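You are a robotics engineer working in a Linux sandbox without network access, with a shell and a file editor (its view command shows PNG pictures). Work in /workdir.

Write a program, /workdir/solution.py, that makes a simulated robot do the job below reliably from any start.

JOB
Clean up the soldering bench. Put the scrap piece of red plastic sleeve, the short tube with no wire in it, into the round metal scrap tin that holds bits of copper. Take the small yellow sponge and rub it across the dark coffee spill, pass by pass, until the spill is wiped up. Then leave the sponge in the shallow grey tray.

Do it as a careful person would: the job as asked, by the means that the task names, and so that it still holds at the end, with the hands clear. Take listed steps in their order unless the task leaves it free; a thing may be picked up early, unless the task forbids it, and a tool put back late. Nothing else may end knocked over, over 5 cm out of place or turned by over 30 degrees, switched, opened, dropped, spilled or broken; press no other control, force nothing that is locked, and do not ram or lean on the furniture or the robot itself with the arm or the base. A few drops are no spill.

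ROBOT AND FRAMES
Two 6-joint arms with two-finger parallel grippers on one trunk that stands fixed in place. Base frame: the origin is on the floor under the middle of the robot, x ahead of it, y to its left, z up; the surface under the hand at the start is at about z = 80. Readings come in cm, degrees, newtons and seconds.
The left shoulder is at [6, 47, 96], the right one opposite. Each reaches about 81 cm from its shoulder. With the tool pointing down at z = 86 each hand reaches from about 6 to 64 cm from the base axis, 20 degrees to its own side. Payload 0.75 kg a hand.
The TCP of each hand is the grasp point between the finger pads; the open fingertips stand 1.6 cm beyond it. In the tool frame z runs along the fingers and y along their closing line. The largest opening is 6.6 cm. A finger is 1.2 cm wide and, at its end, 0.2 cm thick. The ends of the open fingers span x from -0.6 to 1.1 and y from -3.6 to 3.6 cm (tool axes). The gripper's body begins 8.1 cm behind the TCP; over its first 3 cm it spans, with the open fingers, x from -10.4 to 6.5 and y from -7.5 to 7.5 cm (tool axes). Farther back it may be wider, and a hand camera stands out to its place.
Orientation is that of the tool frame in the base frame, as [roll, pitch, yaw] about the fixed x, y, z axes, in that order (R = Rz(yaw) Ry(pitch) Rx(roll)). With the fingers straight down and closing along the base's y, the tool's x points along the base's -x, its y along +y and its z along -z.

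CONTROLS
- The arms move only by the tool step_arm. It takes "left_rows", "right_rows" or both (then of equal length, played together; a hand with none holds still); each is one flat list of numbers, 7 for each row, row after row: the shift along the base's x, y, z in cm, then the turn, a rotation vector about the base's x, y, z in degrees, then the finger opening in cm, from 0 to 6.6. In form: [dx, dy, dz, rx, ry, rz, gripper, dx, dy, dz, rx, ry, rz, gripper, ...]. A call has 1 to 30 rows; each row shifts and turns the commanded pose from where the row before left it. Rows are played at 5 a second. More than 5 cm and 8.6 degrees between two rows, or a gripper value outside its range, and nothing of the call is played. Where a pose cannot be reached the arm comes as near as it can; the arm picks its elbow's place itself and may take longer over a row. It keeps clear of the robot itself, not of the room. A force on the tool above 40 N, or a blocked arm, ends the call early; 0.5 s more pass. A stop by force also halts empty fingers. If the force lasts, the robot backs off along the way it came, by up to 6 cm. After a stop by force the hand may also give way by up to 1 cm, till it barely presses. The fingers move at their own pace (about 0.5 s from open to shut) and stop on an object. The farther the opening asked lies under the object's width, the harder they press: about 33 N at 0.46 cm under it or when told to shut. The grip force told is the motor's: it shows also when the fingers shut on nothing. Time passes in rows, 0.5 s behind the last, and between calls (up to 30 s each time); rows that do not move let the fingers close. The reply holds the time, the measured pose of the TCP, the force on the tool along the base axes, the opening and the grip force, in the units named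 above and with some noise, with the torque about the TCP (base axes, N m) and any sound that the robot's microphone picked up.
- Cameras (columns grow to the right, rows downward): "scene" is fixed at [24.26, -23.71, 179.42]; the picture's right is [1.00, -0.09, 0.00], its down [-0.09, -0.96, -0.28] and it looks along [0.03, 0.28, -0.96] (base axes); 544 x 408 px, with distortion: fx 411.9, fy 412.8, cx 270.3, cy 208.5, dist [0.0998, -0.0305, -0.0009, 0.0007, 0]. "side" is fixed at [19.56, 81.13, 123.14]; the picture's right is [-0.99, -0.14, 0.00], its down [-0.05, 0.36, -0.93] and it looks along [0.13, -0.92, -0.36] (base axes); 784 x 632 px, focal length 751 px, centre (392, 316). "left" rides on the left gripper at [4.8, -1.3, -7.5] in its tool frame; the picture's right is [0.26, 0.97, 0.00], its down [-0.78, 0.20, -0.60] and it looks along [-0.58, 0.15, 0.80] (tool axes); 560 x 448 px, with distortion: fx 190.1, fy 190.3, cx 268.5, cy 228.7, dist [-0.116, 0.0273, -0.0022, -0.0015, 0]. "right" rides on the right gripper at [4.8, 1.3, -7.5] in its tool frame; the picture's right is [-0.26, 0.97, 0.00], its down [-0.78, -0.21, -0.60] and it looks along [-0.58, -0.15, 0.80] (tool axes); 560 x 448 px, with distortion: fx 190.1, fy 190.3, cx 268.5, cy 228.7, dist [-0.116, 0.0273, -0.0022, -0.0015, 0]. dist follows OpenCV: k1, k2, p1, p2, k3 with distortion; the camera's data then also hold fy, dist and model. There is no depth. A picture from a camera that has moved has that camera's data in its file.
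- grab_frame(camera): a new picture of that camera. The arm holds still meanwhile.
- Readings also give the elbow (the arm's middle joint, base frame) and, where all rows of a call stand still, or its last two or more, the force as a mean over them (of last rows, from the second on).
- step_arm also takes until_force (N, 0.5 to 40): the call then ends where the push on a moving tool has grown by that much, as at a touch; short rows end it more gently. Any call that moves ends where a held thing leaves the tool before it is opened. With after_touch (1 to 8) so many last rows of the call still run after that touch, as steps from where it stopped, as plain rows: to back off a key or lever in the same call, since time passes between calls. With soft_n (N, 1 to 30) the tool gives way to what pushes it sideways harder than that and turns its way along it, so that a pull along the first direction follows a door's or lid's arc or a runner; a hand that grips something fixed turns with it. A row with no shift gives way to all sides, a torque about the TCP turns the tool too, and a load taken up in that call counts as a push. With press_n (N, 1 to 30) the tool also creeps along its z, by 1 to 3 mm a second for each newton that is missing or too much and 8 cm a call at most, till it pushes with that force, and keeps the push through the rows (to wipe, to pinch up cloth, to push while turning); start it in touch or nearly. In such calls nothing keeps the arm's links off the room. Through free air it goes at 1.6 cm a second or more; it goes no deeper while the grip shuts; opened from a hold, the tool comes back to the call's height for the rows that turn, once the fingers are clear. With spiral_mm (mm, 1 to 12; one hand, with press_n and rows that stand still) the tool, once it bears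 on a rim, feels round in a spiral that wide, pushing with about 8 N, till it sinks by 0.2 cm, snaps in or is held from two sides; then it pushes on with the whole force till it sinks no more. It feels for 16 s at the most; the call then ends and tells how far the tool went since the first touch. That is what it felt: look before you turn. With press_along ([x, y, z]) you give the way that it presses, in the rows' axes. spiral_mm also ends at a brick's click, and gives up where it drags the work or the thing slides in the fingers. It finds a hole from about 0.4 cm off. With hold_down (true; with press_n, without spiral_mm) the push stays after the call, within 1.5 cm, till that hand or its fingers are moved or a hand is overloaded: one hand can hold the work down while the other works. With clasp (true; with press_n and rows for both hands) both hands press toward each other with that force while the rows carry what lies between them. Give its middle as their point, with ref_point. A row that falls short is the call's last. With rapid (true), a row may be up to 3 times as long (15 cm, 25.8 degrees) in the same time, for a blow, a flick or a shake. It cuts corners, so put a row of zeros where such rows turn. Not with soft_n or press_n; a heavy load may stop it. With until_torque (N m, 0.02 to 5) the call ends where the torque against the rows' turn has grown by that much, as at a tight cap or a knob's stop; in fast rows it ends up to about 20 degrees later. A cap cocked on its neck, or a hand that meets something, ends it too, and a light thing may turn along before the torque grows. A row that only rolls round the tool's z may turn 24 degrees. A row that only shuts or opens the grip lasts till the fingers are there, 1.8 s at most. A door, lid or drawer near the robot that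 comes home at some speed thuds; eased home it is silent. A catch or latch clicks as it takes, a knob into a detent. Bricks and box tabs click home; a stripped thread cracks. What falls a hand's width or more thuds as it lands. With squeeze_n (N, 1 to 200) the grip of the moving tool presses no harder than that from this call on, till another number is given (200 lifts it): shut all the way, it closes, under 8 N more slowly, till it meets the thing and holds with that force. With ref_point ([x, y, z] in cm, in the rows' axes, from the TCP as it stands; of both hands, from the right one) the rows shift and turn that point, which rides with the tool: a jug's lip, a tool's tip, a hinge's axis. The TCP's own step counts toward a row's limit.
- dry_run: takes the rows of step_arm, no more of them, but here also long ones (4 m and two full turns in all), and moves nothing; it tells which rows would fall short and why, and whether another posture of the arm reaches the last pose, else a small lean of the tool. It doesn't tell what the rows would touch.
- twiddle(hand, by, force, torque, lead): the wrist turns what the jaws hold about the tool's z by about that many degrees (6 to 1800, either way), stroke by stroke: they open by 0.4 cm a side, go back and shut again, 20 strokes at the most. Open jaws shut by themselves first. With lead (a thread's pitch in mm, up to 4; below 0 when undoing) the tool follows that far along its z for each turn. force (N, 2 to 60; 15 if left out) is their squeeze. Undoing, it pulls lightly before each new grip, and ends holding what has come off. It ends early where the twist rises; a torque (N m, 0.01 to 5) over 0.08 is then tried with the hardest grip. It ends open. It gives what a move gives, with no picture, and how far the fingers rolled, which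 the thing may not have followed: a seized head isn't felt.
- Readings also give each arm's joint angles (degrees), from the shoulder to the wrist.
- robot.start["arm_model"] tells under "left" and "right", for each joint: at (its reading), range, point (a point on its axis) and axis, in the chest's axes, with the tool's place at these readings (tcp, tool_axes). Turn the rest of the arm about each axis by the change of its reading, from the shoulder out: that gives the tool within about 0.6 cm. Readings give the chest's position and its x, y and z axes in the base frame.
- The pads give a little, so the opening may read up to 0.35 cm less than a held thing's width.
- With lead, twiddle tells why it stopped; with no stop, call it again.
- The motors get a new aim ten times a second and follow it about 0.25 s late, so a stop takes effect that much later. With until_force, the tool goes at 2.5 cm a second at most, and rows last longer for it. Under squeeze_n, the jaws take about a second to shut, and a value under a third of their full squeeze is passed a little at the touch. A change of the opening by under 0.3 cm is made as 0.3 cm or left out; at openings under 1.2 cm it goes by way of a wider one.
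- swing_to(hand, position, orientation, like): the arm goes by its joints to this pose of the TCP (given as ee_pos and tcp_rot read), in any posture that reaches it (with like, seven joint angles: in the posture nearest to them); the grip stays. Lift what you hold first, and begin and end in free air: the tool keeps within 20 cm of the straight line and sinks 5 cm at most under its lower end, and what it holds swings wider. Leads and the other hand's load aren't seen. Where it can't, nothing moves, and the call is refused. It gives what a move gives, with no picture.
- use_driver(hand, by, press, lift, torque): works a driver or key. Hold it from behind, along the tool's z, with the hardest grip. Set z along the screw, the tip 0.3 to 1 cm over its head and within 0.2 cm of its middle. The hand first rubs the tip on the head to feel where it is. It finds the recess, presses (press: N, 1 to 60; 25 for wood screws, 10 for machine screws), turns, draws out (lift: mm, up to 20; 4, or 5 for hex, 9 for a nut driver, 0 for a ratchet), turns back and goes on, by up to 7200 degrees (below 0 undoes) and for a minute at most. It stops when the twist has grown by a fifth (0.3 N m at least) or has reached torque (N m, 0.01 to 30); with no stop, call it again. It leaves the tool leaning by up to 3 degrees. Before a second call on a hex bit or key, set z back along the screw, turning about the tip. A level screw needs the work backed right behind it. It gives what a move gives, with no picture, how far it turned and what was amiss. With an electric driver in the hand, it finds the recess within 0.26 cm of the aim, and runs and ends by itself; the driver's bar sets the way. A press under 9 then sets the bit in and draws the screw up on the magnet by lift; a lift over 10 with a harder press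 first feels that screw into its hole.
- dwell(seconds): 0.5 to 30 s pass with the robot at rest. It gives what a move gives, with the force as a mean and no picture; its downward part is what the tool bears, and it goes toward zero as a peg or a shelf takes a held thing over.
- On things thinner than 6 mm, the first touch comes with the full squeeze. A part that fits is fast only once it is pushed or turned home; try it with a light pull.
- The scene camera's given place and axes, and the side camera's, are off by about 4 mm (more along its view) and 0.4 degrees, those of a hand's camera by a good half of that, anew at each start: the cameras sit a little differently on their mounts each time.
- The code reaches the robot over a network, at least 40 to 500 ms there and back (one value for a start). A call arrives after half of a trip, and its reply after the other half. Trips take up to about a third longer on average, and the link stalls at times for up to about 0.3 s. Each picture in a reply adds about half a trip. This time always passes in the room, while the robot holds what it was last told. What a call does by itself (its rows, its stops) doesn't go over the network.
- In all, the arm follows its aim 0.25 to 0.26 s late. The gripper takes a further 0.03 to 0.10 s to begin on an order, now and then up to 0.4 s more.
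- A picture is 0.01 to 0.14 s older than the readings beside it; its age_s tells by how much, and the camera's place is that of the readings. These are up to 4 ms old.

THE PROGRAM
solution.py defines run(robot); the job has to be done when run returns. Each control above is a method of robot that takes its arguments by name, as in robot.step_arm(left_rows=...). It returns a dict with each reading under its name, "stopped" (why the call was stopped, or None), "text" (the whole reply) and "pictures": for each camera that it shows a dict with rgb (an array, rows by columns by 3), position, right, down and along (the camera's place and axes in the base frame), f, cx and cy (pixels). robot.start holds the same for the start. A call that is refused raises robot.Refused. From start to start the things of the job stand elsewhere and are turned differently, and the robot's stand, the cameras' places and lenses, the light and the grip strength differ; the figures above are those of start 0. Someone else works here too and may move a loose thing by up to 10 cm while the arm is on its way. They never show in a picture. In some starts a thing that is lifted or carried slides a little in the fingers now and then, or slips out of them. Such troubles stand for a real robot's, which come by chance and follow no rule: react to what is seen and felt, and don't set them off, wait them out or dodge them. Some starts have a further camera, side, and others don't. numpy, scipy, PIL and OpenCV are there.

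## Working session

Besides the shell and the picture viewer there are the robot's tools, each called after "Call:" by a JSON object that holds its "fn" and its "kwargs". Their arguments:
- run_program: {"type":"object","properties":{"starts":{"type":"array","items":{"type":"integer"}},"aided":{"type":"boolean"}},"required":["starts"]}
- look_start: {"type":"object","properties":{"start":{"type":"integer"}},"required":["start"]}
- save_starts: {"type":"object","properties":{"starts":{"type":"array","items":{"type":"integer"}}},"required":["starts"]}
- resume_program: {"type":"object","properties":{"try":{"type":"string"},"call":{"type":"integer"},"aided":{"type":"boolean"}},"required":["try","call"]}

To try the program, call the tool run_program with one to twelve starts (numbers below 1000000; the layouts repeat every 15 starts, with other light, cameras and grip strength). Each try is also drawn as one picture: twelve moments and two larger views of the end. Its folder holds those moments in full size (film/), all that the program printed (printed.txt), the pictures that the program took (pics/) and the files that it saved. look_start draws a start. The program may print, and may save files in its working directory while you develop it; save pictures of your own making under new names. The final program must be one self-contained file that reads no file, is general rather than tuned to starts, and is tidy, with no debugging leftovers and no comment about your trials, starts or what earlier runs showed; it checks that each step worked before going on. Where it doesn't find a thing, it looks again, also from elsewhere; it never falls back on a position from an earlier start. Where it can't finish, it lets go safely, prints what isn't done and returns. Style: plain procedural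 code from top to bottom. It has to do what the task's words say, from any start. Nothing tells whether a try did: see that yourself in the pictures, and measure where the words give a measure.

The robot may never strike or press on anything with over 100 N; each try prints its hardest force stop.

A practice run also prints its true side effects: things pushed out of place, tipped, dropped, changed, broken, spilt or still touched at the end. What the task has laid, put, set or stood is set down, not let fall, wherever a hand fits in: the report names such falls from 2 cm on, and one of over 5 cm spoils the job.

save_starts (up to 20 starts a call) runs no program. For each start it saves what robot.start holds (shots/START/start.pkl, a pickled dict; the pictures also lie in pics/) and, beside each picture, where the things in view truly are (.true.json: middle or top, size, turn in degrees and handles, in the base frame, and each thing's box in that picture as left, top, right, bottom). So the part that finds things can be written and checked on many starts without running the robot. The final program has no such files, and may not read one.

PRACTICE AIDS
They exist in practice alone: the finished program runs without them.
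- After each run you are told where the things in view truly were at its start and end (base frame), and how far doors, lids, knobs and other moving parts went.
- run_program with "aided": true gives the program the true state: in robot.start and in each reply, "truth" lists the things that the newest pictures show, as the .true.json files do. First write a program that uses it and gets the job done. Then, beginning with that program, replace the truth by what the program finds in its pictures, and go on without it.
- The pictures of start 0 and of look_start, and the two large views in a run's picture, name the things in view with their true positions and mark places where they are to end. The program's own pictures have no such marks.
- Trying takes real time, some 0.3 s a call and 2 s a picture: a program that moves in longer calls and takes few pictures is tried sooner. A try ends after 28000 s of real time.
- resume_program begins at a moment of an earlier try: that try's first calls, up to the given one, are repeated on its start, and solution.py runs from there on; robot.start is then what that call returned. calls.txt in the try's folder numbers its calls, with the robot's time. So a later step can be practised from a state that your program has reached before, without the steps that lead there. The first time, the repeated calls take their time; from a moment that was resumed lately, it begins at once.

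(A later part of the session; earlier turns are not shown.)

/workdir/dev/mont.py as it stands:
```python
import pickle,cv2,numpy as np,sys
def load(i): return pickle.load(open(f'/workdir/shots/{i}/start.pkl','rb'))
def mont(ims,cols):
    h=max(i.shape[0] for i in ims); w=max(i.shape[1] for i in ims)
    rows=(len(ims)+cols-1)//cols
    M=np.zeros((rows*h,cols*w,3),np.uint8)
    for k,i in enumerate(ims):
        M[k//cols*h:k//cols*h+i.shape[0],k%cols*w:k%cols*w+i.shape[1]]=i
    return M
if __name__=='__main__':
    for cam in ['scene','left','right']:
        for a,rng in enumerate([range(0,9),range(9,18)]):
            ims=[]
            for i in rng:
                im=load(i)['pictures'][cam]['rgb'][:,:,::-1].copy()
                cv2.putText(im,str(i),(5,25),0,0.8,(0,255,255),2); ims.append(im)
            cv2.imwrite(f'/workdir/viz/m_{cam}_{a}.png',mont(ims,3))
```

View /workdir/viz/m_scene_0.png

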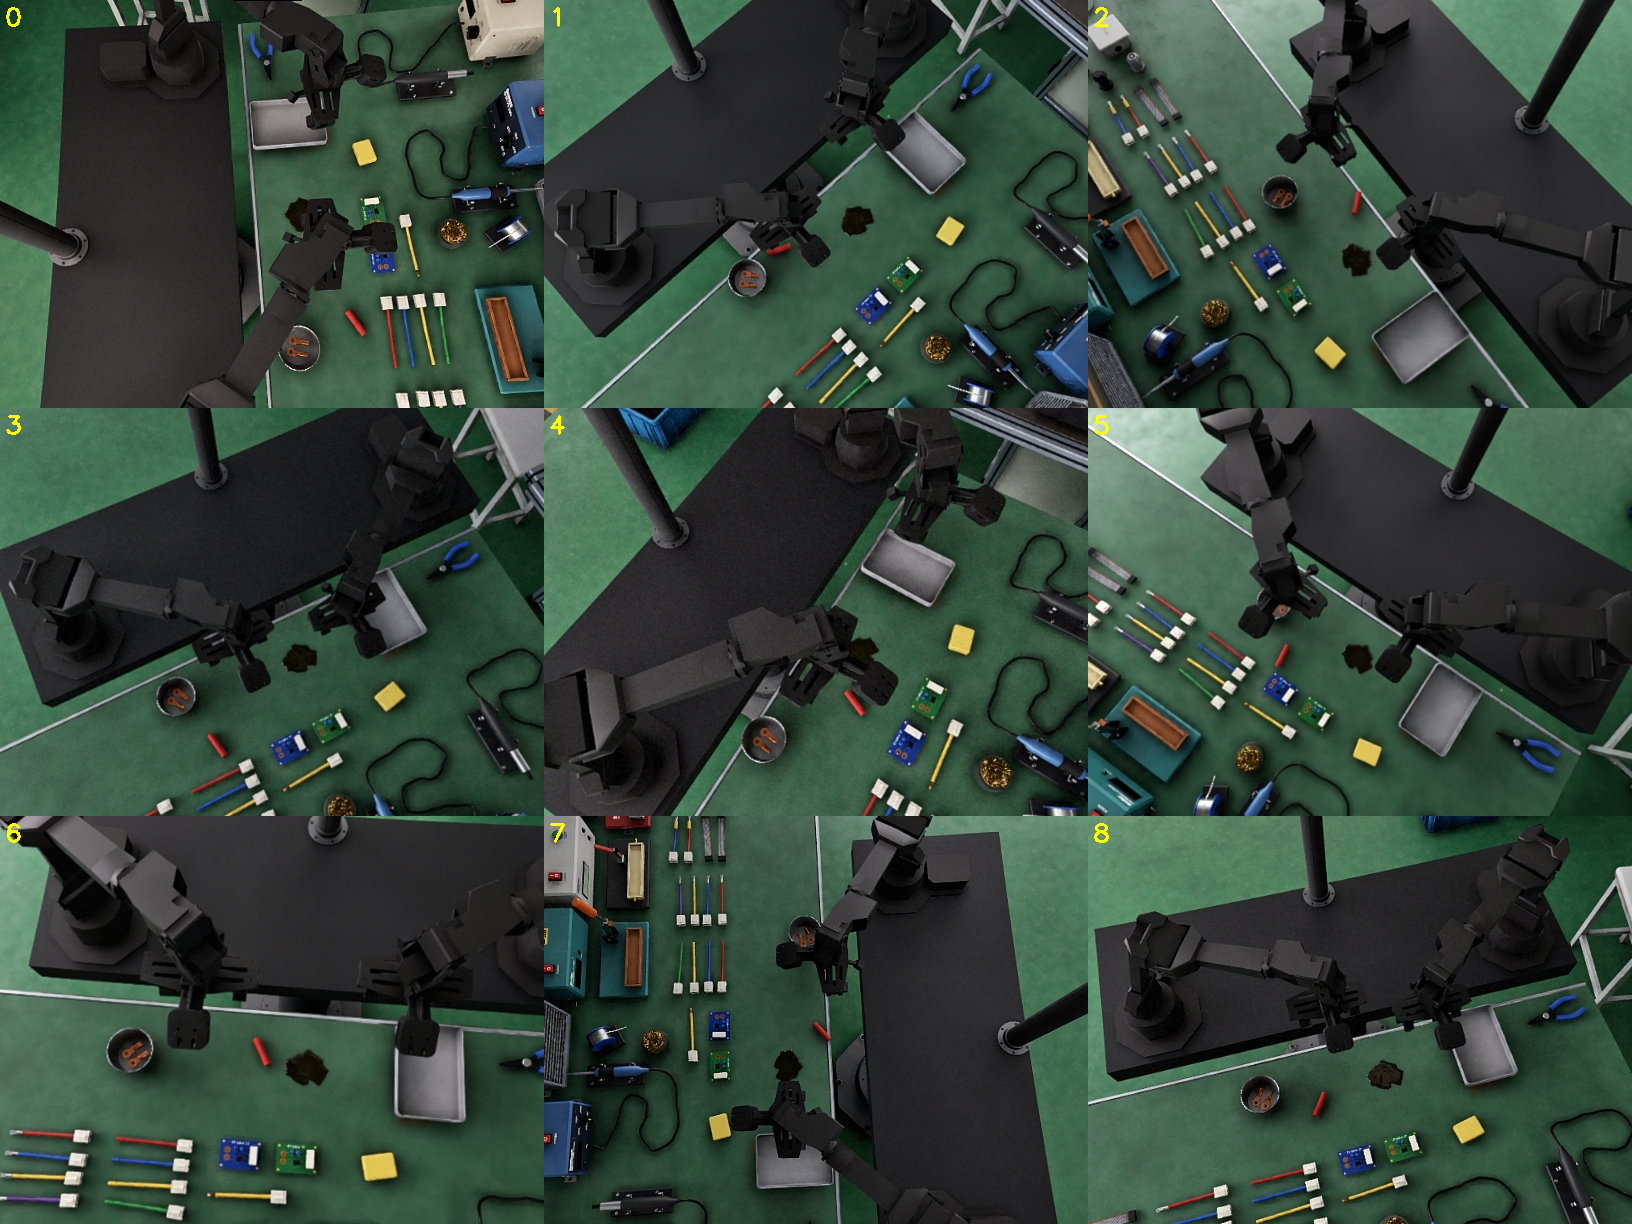

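View /workdir/viz/m_scene_1.png

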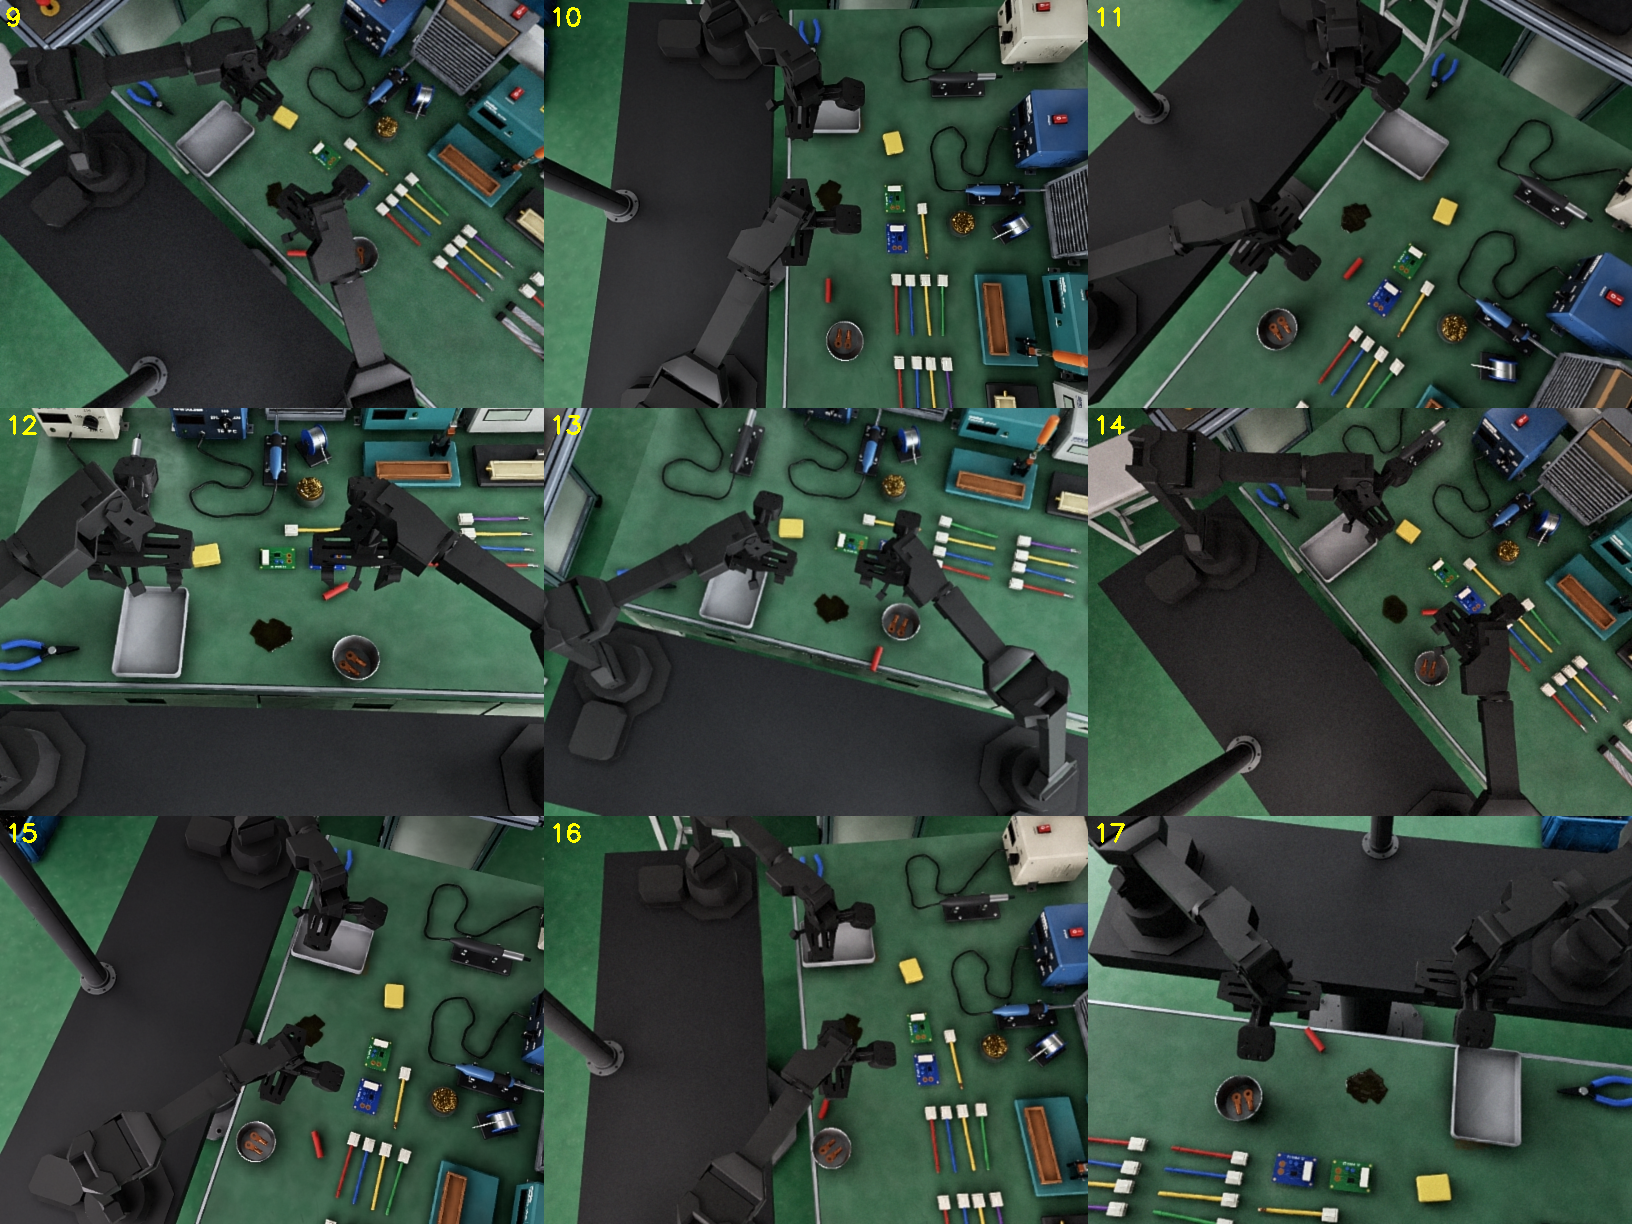

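```bash
cd /workdir; cat > dev/tr.py <<'E'
import json,glob,pickle
def truth(i):
    seen={}
    for f in glob.glob(f'/workdir/shots/{i}/pics/*.true.json'):
        for t in json.load(open(f))['things']:
            seen[(t['name'],tuple(t['centre']))]=t
    return list(seen.values())
if __name__=='__main__':
  for i in range(20):
    s=pickle.load(open(f'/workdir/shots/{i}/start.pkl','rb'))
    print(i,list(s['pictures']),s['left_ee_pos'],s['right_ee_pos'],s['pictures']['scene']['position'], s['chest position'])
    for t in sorted(truth(i),key=lambda t:t['name']):
        if any(k in t['name'] for k in ['lead','drawer','circuit','lug']): continue
        print('    ',t['name'],t['centre'],t.get('size'),t.get('yaw'),t.get('tilt'),t.get('foot_top_z'),t.get('corners',''),t.get('top_z',''))
E
python3 dev/tr.py
```

```text
0 ['scene', 'right', 'left', 'side'] [37.03, 19.52, 103.68] [33.85, -10.34, 103.55] [ 24.26 -23.71 179.42] [0.01, -0.0, 95.99]
     cooling tray [33.0, 28.0, 83.0] [19.0, 13.0, 2.2] 0.0 0 [81.9, 84.1]  
     insulating sleeve [43.6, -22.6, 80.7] [6.0, 1.3, 1.4] -60.0 0 [80.0, 81.4]  
     insulating tape roll [31.0, 29.0, 80.9] [6.8, 6.8, 1.9] -147.0 0 [80.0, 81.9]  
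     scrap tin [29.9, -26.8, 82.5] [9.0, 8.8, 5.0] 165.0 0 [80.0, 85.0]  
     tip sponge [52.0, 19.0, 80.9] None None None None [[54.7, 16.6, 80.8], [53.5, 22.2, 81.0], [49.4, 21.3, 80.8], [50.5, 15.8, 81.0]] 81.8
1 ['scene', 'right', 'left', 'side'] [27.08, 10.51, 109.97] [33.03, -12.81, 103.64] [ 53.99 -25.07 214.24] [-0.01, -0.01, 96.0]
     cooling tray [38.0, 28.0, 83.0] [19.0, 13.0, 2.2] 0.0 0 [81.9, 84.1]  
     insulating sleeve [31.2, -15.5, 80.7] [6.0, 1.3, 1.4] 66.0 0 [80.0, 81.4]  
     scrap tin [31.7, -25.9, 82.5] [9.0, 8.8, 5.0] -144.0 0 [80.0, 85.0]  
     tip sponge [57.0, 19.0, 80.9] None None None None [[59.6, 16.6, 80.8], [58.5, 22.2, 81.0], [54.4, 21.4, 80.8], [55.5, 15.8, 81.0]] 81.8
2 ['scene', 'right', 'left', 'side'] [31.35, 16.59, 106.33] [32.91, -13.12, 103.64] [ 61.58  37.25 209.76] [0.01, -0.0, 95.99]
     cooling tray [38.0, 28.0, 83.0] [19.0, 13.0, 2.2] 0.0 0 [81.9, 84.1]  
     insulating sleeve [30.3, -8.4, 80.7] [6.0, 1.3, 1.4] 44.0 0 [80.0, 81.4]  
     scrap tin [45.5, -20.6, 82.5] [9.0, 8.8, 5.0] -155.0 0 [80.0, 85.0]  
     tip sponge [57.0, 19.0, 80.9] None None None None [[59.6, 16.6, 80.8], [58.5, 22.2, 81.0], [54.4, 21.4, 80.8], [55.5, 15.8, 81.0]] 81.8
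3 ['scene', 'right', 'left', 'side'] [34.84, 6.44, 103.49] [31.69, -15.86, 107.55] [ 59.73 -21.78 211.26] [-0.01, -0.01, 95.99]
     brass wool tip cleaner [69.0, -9.0, 81.6] [7.2, 6.8, 3.3] -90.0 0 [80.0, 83.3]  
     cooling tray [33.0, 23.0, 83.0] [19.0, 13.0, 2.2] 0.0 0 [81.9, 84.1]  
     insulating sleeve [44.0, -28.0, 80.7] [6.0, 1.3, 1.4] -169.0 0 [80.0, 81.4]  
     scrap tin [30.2, -31.9, 82.5] [9.0, 8.8, 5.0] -146.0 0 [80.0, 85.0]  
     soldering iron cord [70.8, 10.1, 81.0] None None None None [[84.1, 17.0, 83.0], [68.5, 18.9, 80.3], [63.6, 2.5, 80.5], [69.2, -1.0, 85.4]] 85.4
     tip sponge [52.0, 14.0, 80.9] None None None None [[54.6, 11.6, 80.8], [53.5, 17.2, 81.0], [49.4, 16.4, 80.8], [50.5, 10.8, 81.0]] 81.8
4 ['scene', 'right', 'left', 'side'] [31.49, 16.31, 108.88] [31.44, -16.27, 108.86] [ 40.33 -31.16 176.66] [0.0, 0.01, 96.0]
     cooling tray [33.0, 23.0, 83.0] [19.0, 13.0, 2.2] 0.0 0 [81.9, 84.1]  
     insulating sleeve [38.6, -11.6, 80.7] [6.0, 1.3, 1.4] -22.0 0 [80.0, 81.4]  
     insulating tape roll [31.0, 24.0, 80.9] [6.8, 6.8, 1.9] -147.0 0 [80.0, 81.9]  
     long-nose pliers [28.8, 45.3, 80.7] [15.0, 5.8, 1.4] -82.0 0 [80.0, 81.4]  
     scrap tin [26.5, -28.6, 82.5] [9.0, 8.8, 5.0] 174.0 0 [80.0, 85.0]  
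     tip sponge [52.0, 14.0, 80.9] None None None None [[54.6, 11.6, 80.8], [53.5, 17.2, 81.0], [49.4, 16.4, 80.8], [50.5, 10.8, 81.0]] 81.8
5 ['scene', 'right', 'left', 'side'] [26.51, 11.84, 107.17] [33.14, -12.39, 103.59] [ 42.22   9.42 179.55] [-0.01, -0.0, 95.99]
     brass wool tip cleaner [69.0, -4.0, 81.6] [7.2, 6.8, 3.3] -90.0 0 [80.0, 83.3]  
     cooling tray [33.0, 28.0, 83.0] [19.0, 13.0, 2.2] 0.0 0 [81.9, 84.1]  
     insulating sleeve [44.9, -12.7, 80.7] [6.0, 1.3, 1.4] 9.0 0 [80.0, 81.4]  
     scrap tin [34.8, -21.9, 82.5] [9.0, 8.8, 5.0] 43.0 0 [80.0, 85.0]  
     tip sponge [52.0, 19.0, 80.9] None None None None [[54.6, 16.6, 80.8], [53.5, 22.2, 81.0], [49.4, 21.4, 80.8], [50.5, 15.8, 81.0]] 81.8
6 ['scene', 'right', 'left', 'side'] [27.12, 10.43, 108.05] [30.34, -18.33, 111.87] [ 53.12  -6.56 181.26] [0.0, 0.01, 96.0]
     cooling tray [33.0, 23.0, 83.0] [19.0, 13.0, 2.2] 0.0 0 [81.9, 84.1]  
     insulating sleeve [31.3, -10.5, 80.7] [6.0, 1.3, 1.4] 28.0 0 [80.0, 81.4]  
     scrap tin [34.0, -36.4, 82.5] [9.0, 8.8, 5.0] -49.0 0 [80.0, 85.0]  
     tip sponge [52.0, 14.0, 80.9] None None None None [[54.6, 11.6, 80.8], [53.5, 17.2, 81.0], [49.4, 16.4, 80.8], [50.5, 10.8, 81.0]] 81.8
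7 ['scene', 'right', 'left', 'side'] [36.93, 19.76, 103.67] [26.86, -11.1, 109.09] [ 33.08  25.97 217.84] [-0.01, 0.01, 96.01]
     cooling tray [38.0, 28.0, 83.0] [19.0, 13.0, 2.2] 0.0 0 [81.9, 84.1]  
     insulating sleeve [29.3, -4.9, 80.7] [6.0, 1.3, 1.4] 130.0 0 [80.0, 81.4]  
     long-nose pliers [33.8, 50.3, 80.7] [15.0, 5.8, 1.4] -82.0 0 [80.0, 81.4]  
     scrap tin [32.7, -32.5, 82.5] [9.0, 8.8, 5.0] 115.0 0 [80.0, 85.0]  
     tip sponge [57.0, 19.0, 80.9] None None None None [[59.6, 16.6, 80.8], [58.5, 22.2, 81.0], [54.4, 21.4, 80.8], [55.5, 15.8, 81.0]] 81.8
8 ['scene', 'right', 'left', 'side'] [32.98, 12.98, 103.57] [28.05, -7.34, 107.21] [ 75.03 -14.35 208.03] [-0.01, 0.02, 96.0]
     cooling tray [33.0, 28.0, 83.0] [19.0, 13.0, 2.2] 0.0 0 [81.9, 84.1]  
     insulating sleeve [37.3, -13.3, 80.7] [6.0, 1.3, 1.4] 145.0 0 [80.0, 81.4]  
     scrap tin [32.5, -26.3, 82.5] [9.0, 8.8, 5.0] -36.0 0 [80.0, 85.0]  
     soldering iron cord [70.8, 15.1, 81.0] None None None None [[84.1, 22.0, 83.0], [68.5, 23.9, 80.3], [63.6, 7.5, 80.5], [69.2, 4.0, 85.4]] 85.4
     tip sponge [52.0, 19.0, 80.9] None None None None [[54.6, 16.6, 80.8], [53.5, 22.2, 81.0], [49.4, 21.4, 80.8], [50.5, 15.8, 81.0]] 81.8
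9 ['scene', 'right', 'left', 'side'] [40.03, 24.19, 103.65] [28.77, -3.93, 108.06] [ 15.56  -6.02 180.59] [-0.0, 0.01, 96.0]
     cooling tray [33.0, 33.0, 83.0] [19.0, 13.0, 2.2] 0.0 0 [81.9, 84.1]  
     hot air wand [72.0, 41.0, 85.6] [18.1, 2.5, 2.8] 0.0 0 [84.2, 87.0]  
     hot air wand cord [64.4, 51.9, 81.0] None None None None [[83.4, 58.0, 83.0], [81.1, 58.7, 82.4], [55.2, 56.7, 80.3], [59.1, 40.9, 84.9]] 85.4
     insulating sleeve [26.4, -5.8, 80.7] [6.0, 1.3, 1.4] 133.0 0 [80.0, 81.4]  
     long-nose pliers [28.8, 55.3, 80.7] [15.0, 5.8, 1.4] -82.0 0 [80.0, 81.4]  
     scrap tin [36.9, -17.4, 82.5] [9.0, 8.8, 5.0] 48.0 0 [80.0, 85.0]  
     soldering iron cord [70.8, 20.1, 81.0] None None None None [[84.1, 27.0, 83.0], [68.5, 28.9, 80.3], [63.6, 12.5, 80.5], [69.2, 9.0, 85.4]] 85.4
     tip sponge [52.0, 24.0, 80.9] None None None None [[54.7, 21.6, 80.8], [53.5, 27.2, 81.0], [49.4, 26.3, 80.8], [50.5, 20.8, 81.0]] 81.8
10 ['scene', 'right', 'left', 'side'] [26.33, 12.15, 109.75] [26.85, -10.99, 109.65] [ 29.83 -22.08 183.12] [0.01, -0.01, 96.0]
     cooling tray [33.0, 28.0, 83.0] [19.0, 13.0, 2.2] 0.0 0 [81.9, 84.1]  
     insulating sleeve [33.6, -21.8, 80.7] [6.0, 1.3, 1.4] 89.0 0 [80.0, 81.4]  
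     scrap tin [37.3, -33.6, 82.5] [9.0, 8.8, 5.0] -98.0 0 [80.0, 85.0]  
     tip sponge [52.0, 19.0, 80.9] None None None None [[54.7, 16.6, 80.8], [53.5, 22.2, 81.0], [49.4, 21.3, 80.8], [50.5, 15.8, 81.0]] 81.8
11 ['scene', 'right', 'left', 'side'] [28.96, 20.42, 111.82] [33.97, -9.92, 103.57] [ 54.42 -10.8  181.04] [-0.02, -0.02, 95.99]
     cooling tray [38.0, 33.0, 83.0] [19.0, 13.0, 2.2] 0.0 0 [81.9, 84.1]  
     insulating sleeve [46.7, -2.0, 80.7] [6.0, 1.3, 1.4] -94.0 0 [80.0, 81.4]  
     scrap tin [41.2, -23.6, 82.5] [9.0, 8.8, 5.0] 167.0 0 [80.0, 85.0]  
     tip sponge [57.0, 24.0, 80.9] None None None None [[59.7, 21.6, 80.8], [58.5, 27.2, 81.0], [54.4, 26.3, 80.8], [55.5, 20.8, 81.0]] 81.8
12 ['scene', 'right', 'left', 'side'] [28.36, 21.34, 113.46] [34.15, -9.39, 103.54] [ -3.81   2.99 175.  ] [-0.01, -0.0, 96.0]
     brass wool tip cleaner [69.0, -4.0, 81.6] [7.2, 6.8, 3.3] -90.0 0 [80.0, 83.3]  
     cooling tray [33.0, 28.0, 83.0] [19.0, 13.0, 2.2] 0.0 0 [81.9, 84.1]  
     insulating sleeve [44.0, -9.6, 80.7] [6.0, 1.3, 1.4] -58.0 0 [80.0, 81.4]  
     scrap tin [27.7, -12.5, 82.5] [9.0, 8.8, 5.0] 53.0 0 [80.0, 85.0]  
     tip sponge [52.0, 19.0, 80.9] None None None None [[54.6, 16.6, 80.8], [53.5, 22.2, 81.0], [49.4, 21.4, 80.8], [50.5, 15.8, 81.0]] 81.8
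13 ['scene', 'right', 'left', 'side'] [30.11, 18.77, 108.66] [34.69, -6.95, 103.53] [ -2.71  -0.22 210.19] [0.0, 0.01, 96.0]
     brass wool tip cleaner [69.0, -4.0, 81.6] [7.2, 6.8, 3.3] -90.0 0 [80.0, 83.3]  
     cooling tray [33.0, 28.0, 83.0] [19.0, 13.0, 2.2] 0.0 0 [81.9, 84.1]  
     insulating sleeve [24.1, -9.5, 80.7] [6.0, 1.3, 1.4] -5.0 0 [80.0, 81.4]  
     long-nose pliers [28.8, 50.3, 80.7] [15.0, 5.8, 1.4] -82.0 0 [80.0, 81.4]  
     scrap tin [33.5, -13.0, 82.5] [9.0, 8.8, 5.0] 171.0 0 [80.0, 85.0]  
     tip sponge [52.0, 19.0, 80.9] None None None None [[54.7, 16.6, 80.8], [53.5, 22.2, 81.0], [49.4, 21.3, 80.8], [50.5, 15.8, 81.0]] 81.8
14 ['scene', 'right', 'left', 'side'] [35.88, 21.51, 103.65] [33.51, -11.5, 103.52] [ 13.23  -3.89 179.5 ] [-0.01, -0.01, 96.0]
     cooling tray [33.0, 28.0, 83.0] [19.0, 13.0, 2.2] 0.0 0 [81.9, 84.1]  
     insulating sleeve [41.7, -3.6, 80.7] [6.0, 1.3, 1.4] -37.0 0 [80.0, 81.4]  
     insulating tape roll [31.0, 29.0, 80.9] [6.8, 6.8, 1.9] -147.0 0 [80.0, 81.9]  
     long-nose pliers [28.8, 50.3, 80.7] [15.0, 5.8, 1.4] -82.0 0 [80.0, 81.4]  
     scrap tin [30.1, -14.7, 82.5] [9.0, 8.8, 5.0] -144.0 0 [80.0, 85.0]  
     tip sponge [52.0, 19.0, 80.9] None None None None [[54.6, 16.6, 80.8], [53.5, 22.2, 81.0], [49.4, 21.4, 80.8], [50.5, 15.8, 81.0]] 81.8
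15 ['scene', 'right', 'left', 'side'] [31.56, 16.18, 108.66] [32.19, -14.82, 103.67] [ 37.85 -39.92 210.58] [-0.0, 0.01, 96.01]
     brass wool tip cleaner [69.0, -4.0, 81.6] [7.2, 6.8, 3.3] -90.0 0 [80.0, 83.3]  
     cooling tray [33.0, 28.0, 83.0] [19.0, 13.0, 2.2] 0.0 0 [81.9, 84.1]  
     insulating sleeve [43.6, -22.6, 80.7] [6.0, 1.3, 1.4] -60.0 0 [80.0, 81.4]  
     scrap tin [29.9, -26.8, 82.5] [9.0, 8.8, 5.0] 165.0 0 [80.0, 85.0]  
     tip sponge [52.0, 19.0, 80.9] None None None None [[54.7, 16.6, 80.8], [53.5, 22.2, 81.0], [49.4, 21.3, 80.8], [50.5, 15.8, 81.0]] 81.8
16 ['scene', 'right', 'left', 'side'] [31.84, 15.58, 103.66] [32.64, -13.76, 103.67] [ 26.59 -44.45 210.17] [-0.01, 0.0, 95.99]
     cooling tray [38.0, 28.0, 83.0] [19.0, 13.0, 2.2] 0.0 0 [81.9, 84.1]  
     insulating sleeve [31.2, -15.5, 80.7] [6.0, 1.3, 1.4] 66.0 0 [80.0, 81.4]  
     insulating tape roll [36.0, 29.0, 80.9] [6.8, 6.8, 1.9] -147.0 0 [80.0, 81.9]  
     long-nose pliers [33.8, 50.3, 80.7] [15.0, 5.8, 1.4] -82.0 0 [80.0, 81.4]  
     scrap tin [31.7, -25.9, 82.5] [9.0, 8.8, 5.0] -144.0 0 [80.0, 85.0]  
     tip sponge [57.0, 19.0, 80.9] None None None None [[59.6, 16.6, 80.8], [58.5, 22.2, 81.0], [54.4, 21.4, 80.8], [55.5, 15.8, 81.0]] 81.8
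17 ['scene', 'right', 'left', 'side'] [31.11, 17.02, 108.53] [33.51, -11.34, 103.58] [ 62.65   4.8  177.5 ] [-0.0, -0.0, 96.01]
     cooling tray [38.0, 28.0, 83.0] [19.0, 13.0, 2.2] 0.0 0 [81.9, 84.1]  
     insulating sleeve [30.3, -8.4, 80.7] [6.0, 1.3, 1.4] 44.0 0 [80.0, 81.4]  
     insulating tape roll [36.0, 29.0, 80.9] [6.8, 6.8, 1.9] -147.0 0 [80.0, 81.9]  
     scrap tin [45.5, -20.6, 82.5] [9.0, 8.8, 5.0] -155.0 0 [80.0, 85.0]  
     tip sponge [57.0, 19.0, 80.9] None None None None [[59.6, 16.6, 80.8], [58.5, 22.2, 81.0], [54.4, 21.4, 80.8], [55.5, 15.8, 81.0]] 81.8
18 ['scene', 'right', 'left', 'side'] [27.54, 9.11, 109.59] [32.04, -15.1, 103.64] [ 46.17   0.29 179.79] [-0.0, -0.0, 96.0]
     brass wool tip cleaner [69.0, -9.0, 81.6] [7.2, 6.8, 3.3] -90.0 0 [80.0, 83.3]  
     cooling tray [33.0, 23.0, 83.0] [19.0, 13.0, 2.2] 0.0 0 [81.9, 84.1]  
     insulating sleeve [44.0, -28.0, 80.7] [6.0, 1.3, 1.4] -169.0 0 [80.0, 81.4]  
     insulating tape roll [31.0, 24.0, 80.9] [6.8, 6.8, 1.9] -147.0 0 [80.0, 81.9]  
     scrap tin [30.2, -31.9, 82.5] [9.0, 8.8, 5.0] -146.0 0 [80.0, 85.0]  
     tip sponge [52.0, 14.0, 80.9] None None None None [[54.6, 11.6, 80.8], [53.5, 17.2, 81.0], [49.4, 16.4, 80.8], [50.5, 10.8, 81.0]] 81.8
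19 ['scene', 'right', 'left', 'side'] [31.57, 16.09, 103.66] [26.83, -10.98, 109.63] [ 45.41   5.52 216.38] [0.01, 0.0, 95.98]
     cooling tray [33.0, 23.0, 83.0] [19.0, 13.0, 2.2] 0.0 0 [81.9, 84.1]  
     hot air wand [72.0, 31.0, 85.6] [18.1, 2.5, 2.8] 0.0 0 [84.2, 87.0]  
     insulating sleeve [38.6, -11.6, 80.7] [6.0, 1.3, 1.4] -22.0 0 [80.0, 81.4]  
     long-nose pliers [28.8, 45.3, 80.7] [15.0, 5.8, 1.4] -82.0 0 [80.0, 81.4]  
     scrap tin [26.5, -28.6, 82.5] [9.0, 8.8, 5.0] 174.0 0 [80.0, 85.0]  
     soldering iron cord [70.8, 10.1, 81.0] None None None None [[84.1, 17.0, 83.0], [68.5, 18.9, 80.3], [63.6, 2.5, 80.5], [69.2, -1.0, 85.4]] 85.4
     tip sponge [52.0, 14.0, 80.9] None None None None [[54.6, 11.6, 80.8], [53.5, 17.2, 81.0], [49.4, 16.3, 80.8], [50.5, 10.8, 81.0]] 81.8
```

View /workdir/viz/m_right_0.png

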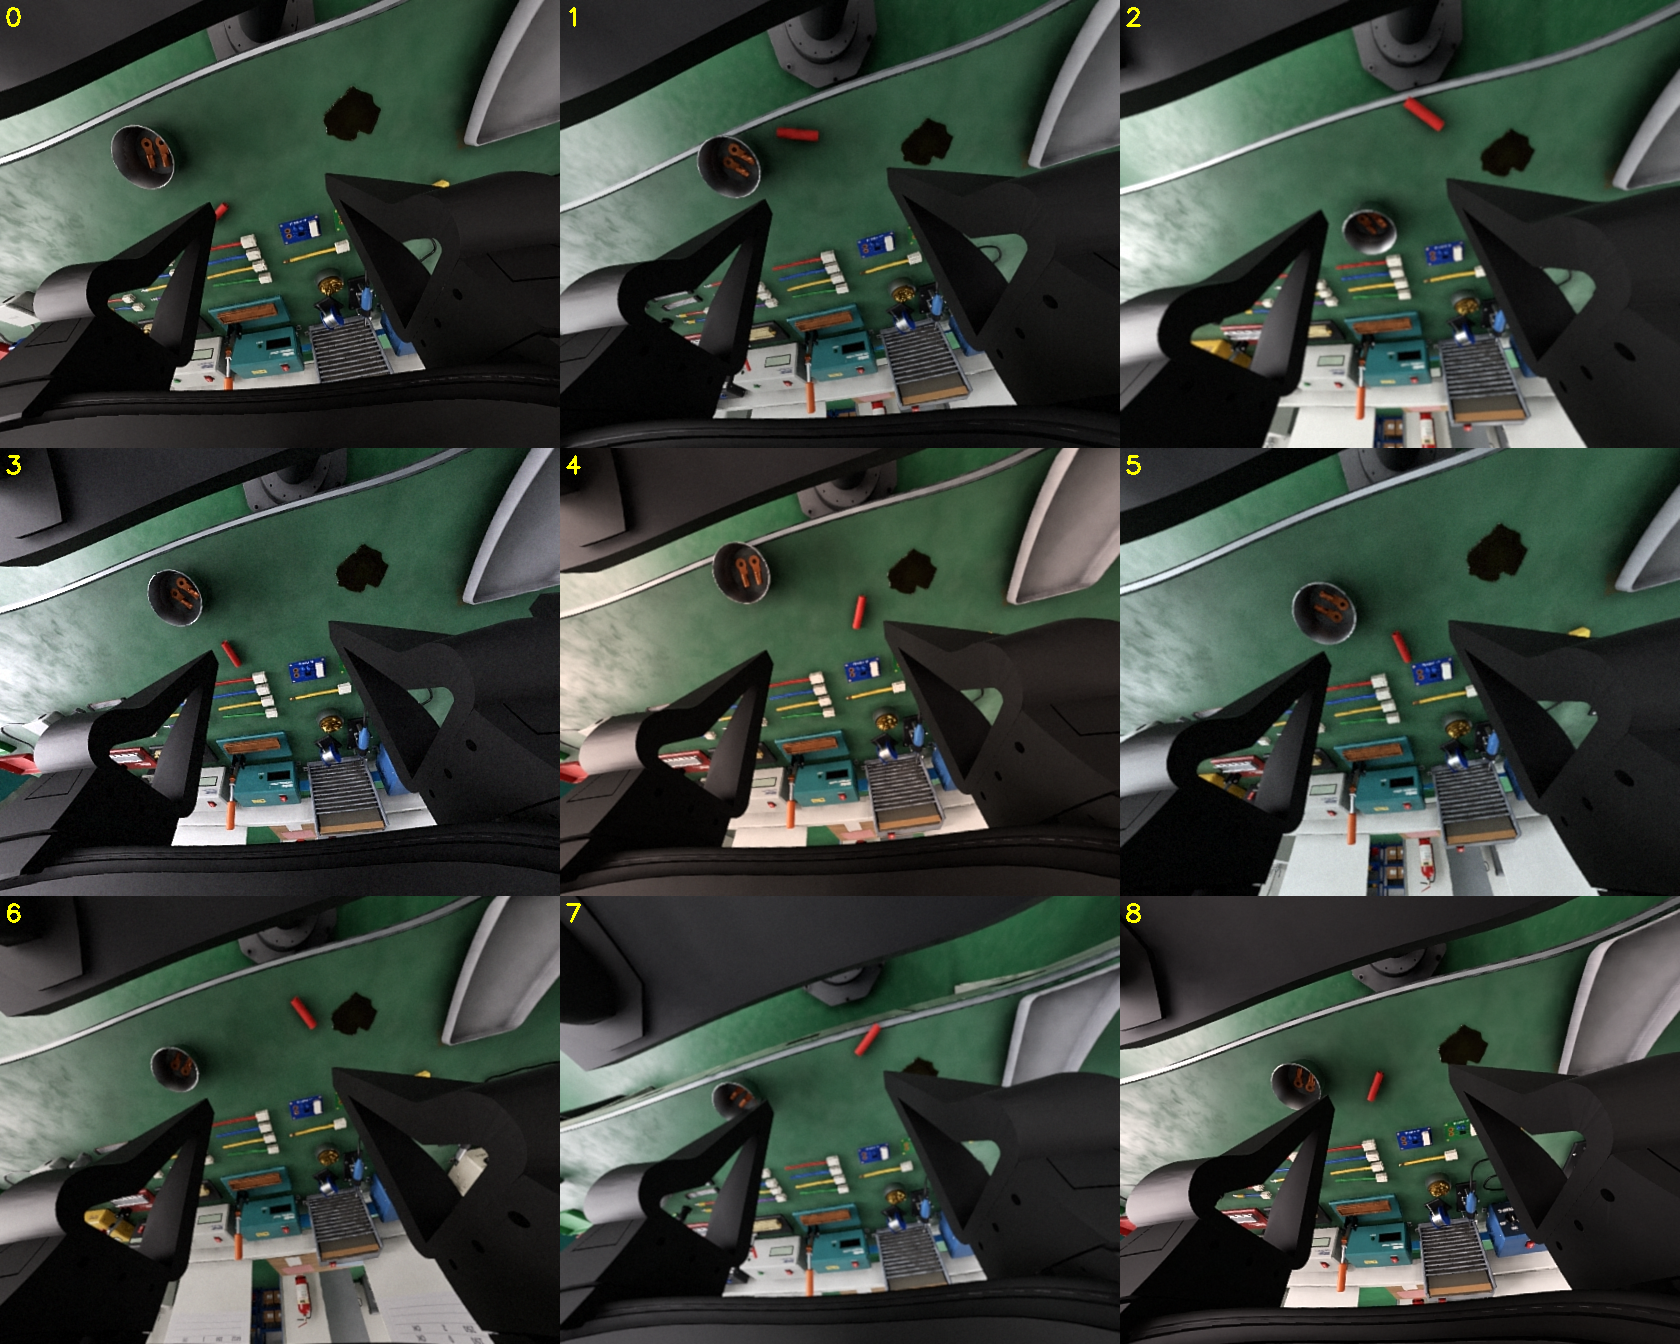

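```bash
cd /workdir; cat shots/0/pics/000_side.true.json | python3 -c "
import json,sys
for t in json.load(sys.stdin)['things']:
    if 'lead' not in t['name']: print(t)
"; python3 - <<'E'
import sys; sys.path.insert(0,'dev')
from mont import *
for i in range(20):
    s=load(i)
    print(i,[(c,p['rgb'].shape[:2],round(p['f']),round(p['cx']),round(p['cy']),p.get('model'),None if 'dist' not in p else list(np.round(p['dist'],3).tolist())) for c,p in s['pictures'].items() if c!='left'], s['pictures']['side']['position'])
E
```

```text
{'name': 'insulating sleeve', 'centre': [43.6, -22.6, 80.7], 'size': [6.0, 1.3, 1.4], 'yaw': -60.0, 'tilt': 0, 'foot_top_z': [80.0, 81.4], 'box': [324, 310, 345, 333]}
{'name': 'scrap tin', 'centre': [29.9, -26.8, 82.5], 'size': [9.0, 8.8, 5.0], 'yaw': 165.0, 'tilt': 0, 'foot_top_z': [80.0, 85.0], 'box': [398, 280, 457, 330]}
{'name': 'tip sponge', 'centre': [52.0, 19.0, 80.9], 'corners': [[54.7, 16.6, 80.8], [53.5, 22.2, 81.0], [49.4, 21.3, 80.8], [50.5, 15.8, 81.0]], 'top_z': 81.8, 'box': [136, 442, 193, 488]}
{'name': 'cooling tray', 'centre': [33.0, 28.0, 83.0], 'size': [19.0, 13.0, 2.2], 'yaw': 0.0, 'tilt': 0, 'foot_top_z': [81.9, 84.1], 'box': [196, 459, 441, 587]}
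{'name': 'insulating tape roll', 'centre': [31.0, 29.0, 80.9], 'size': [6.8, 6.8, 1.9], 'yaw': -147.0, 'tilt': 0, 'foot_top_z': [80.0, 81.9], 'box': [324, 578, 355, 583]}
{'name': 'copper cable lug', 'centre': [30.1, -25.6, 80.9], 'size': [4.5, 1.6, 1.0], 'yaw': 165.0, 'tilt': 0, 'foot_top_z': [80.4, 81.4]}
{'name': 'copper cable lug', 'centre': [29.5, -28.0, 80.9], 'size': [4.5, 1.6, 1.0], 'yaw': 165.0, 'tilt': 0, 'foot_top_z': [80.4, 81.4]}
{'name': 'circuit board', 'centre': [52.1, -8.0, 80.7], 'size': [8.0, 5.5, 1.4], 'yaw': -90.0, 'tilt': 0, 'foot_top_z': [80.0, 81.4], 'box': [220, 346, 278, 375]}
{'name': 'circuit board', 'centre': [51.9, 3.1, 80.7], 'size': [8.0, 5.5, 1.4], 'yaw': -89.0, 'tilt': 0, 'foot_top_z': [80.0, 81.4], 'box': [188, 381, 253, 416]}
{'name': 'sample bench second drawer', 'centre': [35.2, -18.3, 66.6], 'handles': [[22.2, -18.3, 70.1]], 'moves': 'slides', 'axis': [-1.0, 0.0, 0.0], 'now': 0.0, 'shut_open': [0.0, 32.0], 'box': [459, 329, 479, 554]}
{'name': 'sample bench first drawer', 'centre': [35.2, 31.2, 66.6], 'handles': [[22.2, 31.2, 70.1]], 'moves': 'slides', 'axis': [-1.0, 0.0, 0.0], 'now': 0.0, 'shut_open': [0.0, 32.0], 'box': [446, 487, 462, 632]}
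0 [('scene', (408, 544), 412, 270, 208, 'radial', [0.1, -0.03, -0.001, 0.001, 0.0]), ('right', (448, 560), 190, 268, 229, 'radial', [-0.116, 0.027, -0.002, -0.002, 0.0]), ('side', (632, 784), 751, 392, 316, None, None)] [ 19.56  81.13 123.14]
1 [('scene', (408, 544), 542, 270, 208, 'radial', [0.1, -0.03, -0.001, 0.001, 0.0]), ('right', (448, 560), 190, 268, 229, 'radial', [-0.116, 0.027, -0.002, -0.002, 0.0]), ('side', (632, 784), 729, 392, 316, None, None)] [ 94.76 -52.65 117.28]
2 [('scene', (408, 544), 542, 270, 208, 'radial', [0.1, -0.03, -0.001, 0.001, 0.0]), ('right', (448, 560), 190, 268, 229, 'radial', [-0.116, 0.027, -0.002, -0.002, 0.0]), ('side', (632, 784), 785, 392, 316, None, None)] [ 86.15  63.14 123.36]
3 [('scene', (408, 544), 542, 270, 208, 'radial', [0.1, -0.03, -0.001, 0.001, 0.0]), ('right', (448, 560), 190, 268, 229, 'radial', [-0.116, 0.027, -0.002, -0.002, 0.0]), ('side', (632, 784), 728, 392, 316, None, None)] [ 76.03 -64.61 129.52]
4 [('scene', (408, 544), 435, 270, 208, 'radial', [0.1, -0.03, -0.001, 0.001, 0.0]), ('right', (448, 560), 190, 268, 229, 'radial', [-0.116, 0.027, -0.002, -0.002, 0.0]), ('side', (632, 784), 753, 392, 316, None, None)] [ 86.67 -59.   112.01]
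5 [('scene', (408, 544), 372, 270, 208, 'radial', [0.1, -0.03, -0.001, 0.001, 0.0]), ('right', (448, 560), 190, 268, 229, 'radial', [-0.116, 0.027, -0.002, -0.002, 0.0]), ('side', (632, 784), 771, 392, 316, None, None)] [ 56.56  74.23 128.63]
6 [('scene', (408, 544), 495, 270, 208, 'radial', [0.1, -0.03, -0.001, 0.001, 0.0]), ('right', (448, 560), 190, 268, 229, 'radial', [-0.116, 0.027, -0.002, -0.002, 0.0]), ('side', (632, 784), 734, 392, 316, None, None)] [ 71.68 -72.23 133.43]
7 [('scene', (408, 544), 518, 270, 208, 'radial', [0.1, -0.03, -0.001, 0.001, 0.0]), ('right', (448, 560), 190, 268, 229, 'radial', [-0.116, 0.027, -0.002, -0.002, 0.0]), ('side', (632, 784), 658, 392, 316, None, None)] [ 76.28 -69.57 128.88]
8 [('scene', (408, 544), 542, 270, 208, 'radial', [0.1, -0.03, -0.001, 0.001, 0.0]), ('right', (448, 560), 190, 268, 229, 'radial', [-0.116, 0.027, -0.002, -0.002, 0.0]), ('side', (632, 784), 806, 392, 316, None, None)] [103.51 -28.66 125.53]
9 [('scene', (408, 544), 368, 270, 208, 'radial', [0.1, -0.03, -0.001, 0.001, 0.0]), ('right', (448, 560), 190, 268, 229, 'radial', [-0.116, 0.027, -0.002, -0.002, 0.0]), ('side', (632, 784), 868, 392, 316, None, None)] [127.84 -32.15 146.23]
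10 [('scene', (408, 544), 382, 270, 208, 'radial', [0.1, -0.03, -0.001, 0.001, 0.0]), ('right', (448, 560), 190, 268, 229, 'radial', [-0.116, 0.027, -0.002, -0.002, 0.0]), ('side', (632, 784), 759, 392, 316, None, None)] [109.03 -10.65 132.38]
11 [('scene', (408, 544), 402, 270, 208, 'radial', [0.1, -0.03, -0.001, 0.001, 0.0]), ('right', (448, 560), 190, 268, 229, 'radial', [-0.116, 0.027, -0.002, -0.002, 0.0]), ('side', (632, 784), 810, 392, 316, None, None)] [115.67  -2.42 126.89]
12 [('scene', (408, 544), 490, 270, 208, 'radial', [0.1, -0.03, -0.001, 0.001, 0.0]), ('right', (448, 560), 190, 268, 229, 'radial', [-0.116, 0.027, -0.002, -0.002, 0.0]), ('side', (632, 784), 778, 392, 316, None, None)] [ 87.12  57.78 125.35]
13 [('scene', (408, 544), 542, 270, 208, 'radial', [0.1, -0.03, -0.001, 0.001, 0.0]), ('right', (448, 560), 190, 268, 229, 'radial', [-0.116, 0.027, -0.002, -0.002, 0.0]), ('side', (632, 784), 848, 392, 316, None, None)] [-27.27  60.02 128.74]
14 [('scene', (408, 544), 350, 270, 208, 'radial', [0.1, -0.03, -0.001, 0.001, 0.0]), ('right', (448, 560), 190, 268, 229, 'radial', [-0.116, 0.027, -0.002, -0.002, 0.0]), ('side', (632, 784), 868, 392, 316, None, None)] [ 54.74  83.09 115.88]
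15 [('scene', (408, 544), 542, 270, 208, 'radial', [0.1, -0.03, -0.001, 0.001, 0.0]), ('right', (448, 560), 190, 268, 229, 'radial', [-0.116, 0.027, -0.002, -0.002, 0.0]), ('side', (632, 784), 859, 392, 316, None, None)] [ 66.33  69.38 130.21]
16 [('scene', (408, 544), 542, 270, 208, 'radial', [0.1, -0.03, -0.001, 0.001, 0.0]), ('right', (448, 560), 190, 268, 229, 'radial', [-0.116, 0.027, -0.002, -0.002, 0.0]), ('side', (632, 784), 868, 392, 316, None, None)] [ 62.71  77.81 118.75]
17 [('scene', (408, 544), 470, 270, 208, 'radial', [0.1, -0.03, -0.001, 0.001, 0.0]), ('right', (448, 560), 190, 268, 229, 'radial', [-0.116, 0.027, -0.002, -0.002, 0.0]), ('side', (632, 784), 868, 392, 316, None, None)] [ 68.61  78.45 111.51]
18 [('scene', (408, 544), 384, 270, 208, 'radial', [0.1, -0.03, -0.001, 0.001, 0.0]), ('right', (448, 560), 190, 268, 229, 'radial', [-0.116, 0.027, -0.002, -0.002, 0.0]), ('side', (632, 784), 762, 392, 316, None, None)] [ 56.85 -79.83 116.29]
19 [('scene', (408, 544), 542, 270, 208, 'radial', [0.1, -0.03, -0.001, 0.001, 0.0]), ('right', (448, 560), 190, 268, 229, 'radial', [-0.116, 0.027, -0.002, -0.002, 0.0]), ('side', (632, 784), 760, 392, 316, None, None)] [ 88.67  49.48 122.22]
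```

```bash
cd /workdir; cat > dev/base.py <<'E'
import pickle, os
import numpy as np, cv2
from scipy.spatial.transform import Rotation as Rot
LOG=[]
def keep(tag,r,**kw):
    LOG.append(dict(tag=tag,r=r,**kw))
def dump():
    pickle.dump(LOG,open('log.pkl','wb'))
def pose(r,h):
    return np.array(r[h+'_ee_pos'],float), Rot.from_euler('xyz',r[h+'_tcp_rot'],degrees=True)
def down(yaw): return Rot.from_euler('xyz',[180,0,180+yaw],degrees=True)
def rows_for(dp,drot,g,step=3.0,turn=6.0,hold=0):
    rv=drot.as_rotvec(degrees=True)
    n=int(max(1,np.ceil(np.linalg.norm(dp)/step),np.ceil(np.linalg.norm(rv)/turn)))
    out=[]
    for i in range(n): out+= [*map(float,np.asarray(dp)/n),*map(float,rv/n),g]
    for i in range(hold): out+=[0,0,0,0,0,0,g]
    return out
def short(r,h):
    return f"t={r['clock']} p={r[h+'_ee_pos']} rot={r[h+'_tcp_rot']} F={r[h+'_wrist_force']} T={r[h+'_wrist_torque']} o={r[h+'_opening']} g={r[h+'_gripper_force']} stop={r['stopped']}"
def thing(r,name):
    tr=r['truth']
    if isinstance(tr,dict): tr=tr.get('things',tr)
    return [t for t in tr if t['name']==name][0]
E
cat > dev/e1.py <<'E'
def run(robot):
    r=robot.start
    print(type(r['truth']), str(r['truth'])[:600])
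    keep('start',r)
    cmd={h:pose(r,h) for h in ('left','right')}
    def go(h,p,R,g=6.6,step=3.0,hold=0,**kw):
        p=np.array(p,float)
        rows=rows_for(p-cmd[h][0],R*cmd[h][1].inv(),g,step,hold=hold)
        r=robot.step_arm(**{h+'_rows':rows},**kw)
        cmd[h]=(p,R)
        print(h,'cmd',np.round(p,2),short(r,h),list(r['pictures']))
        keep('go',r,h=h,cmd=p)
        return r
    r=go('left',[25,52,108],down(0)); print(r['text']); print(r.keys())
    r=go('right',[25,-52,108],down(0))
    r=robot.grab_frame(camera='scene'); keep('scene',r); print(r['text']); print(str(r['truth'])[:300])
    for p in ([34,-15,104],[34,-15,96],[34,-15,90],[34,-15,86]):
        r=go('right',p,down(0),g=3.0,hold=2)
        r=robot.grab_frame(camera='right'); keep('pic',r,h='right')
    for k in range(16):
        r=go('right',[34,-15,85.6-0.4*k],down(0),g=3.0,hold=2)
        if k in (8,15):
            r=robot.grab_frame(camera='right'); keep('pic',r,h='right')
    for k in range(6):
        r=go('right',[34,-15,80.2+0.6*k],down(0),g=3.0,hold=2)
    r=go('right',[34,-15,86],down(0),g=3.0,hold=2)
    r=go('right',[34,-15,79],down(0),g=3.0,step=0.3,until_force=5); print(r['text'])
    r=robot.step_arm(right_rows=[0,0,0,0,0,0,3.0]*3); print(short(r,'right'))
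    r=robot.step_arm(right_rows=[0,0,1,0,0,0,3.0]*5); print(short(r,'right'))
    dump()
E
cat dev/base.py dev/e1.py > solution.py
```

```text
(no output)
```

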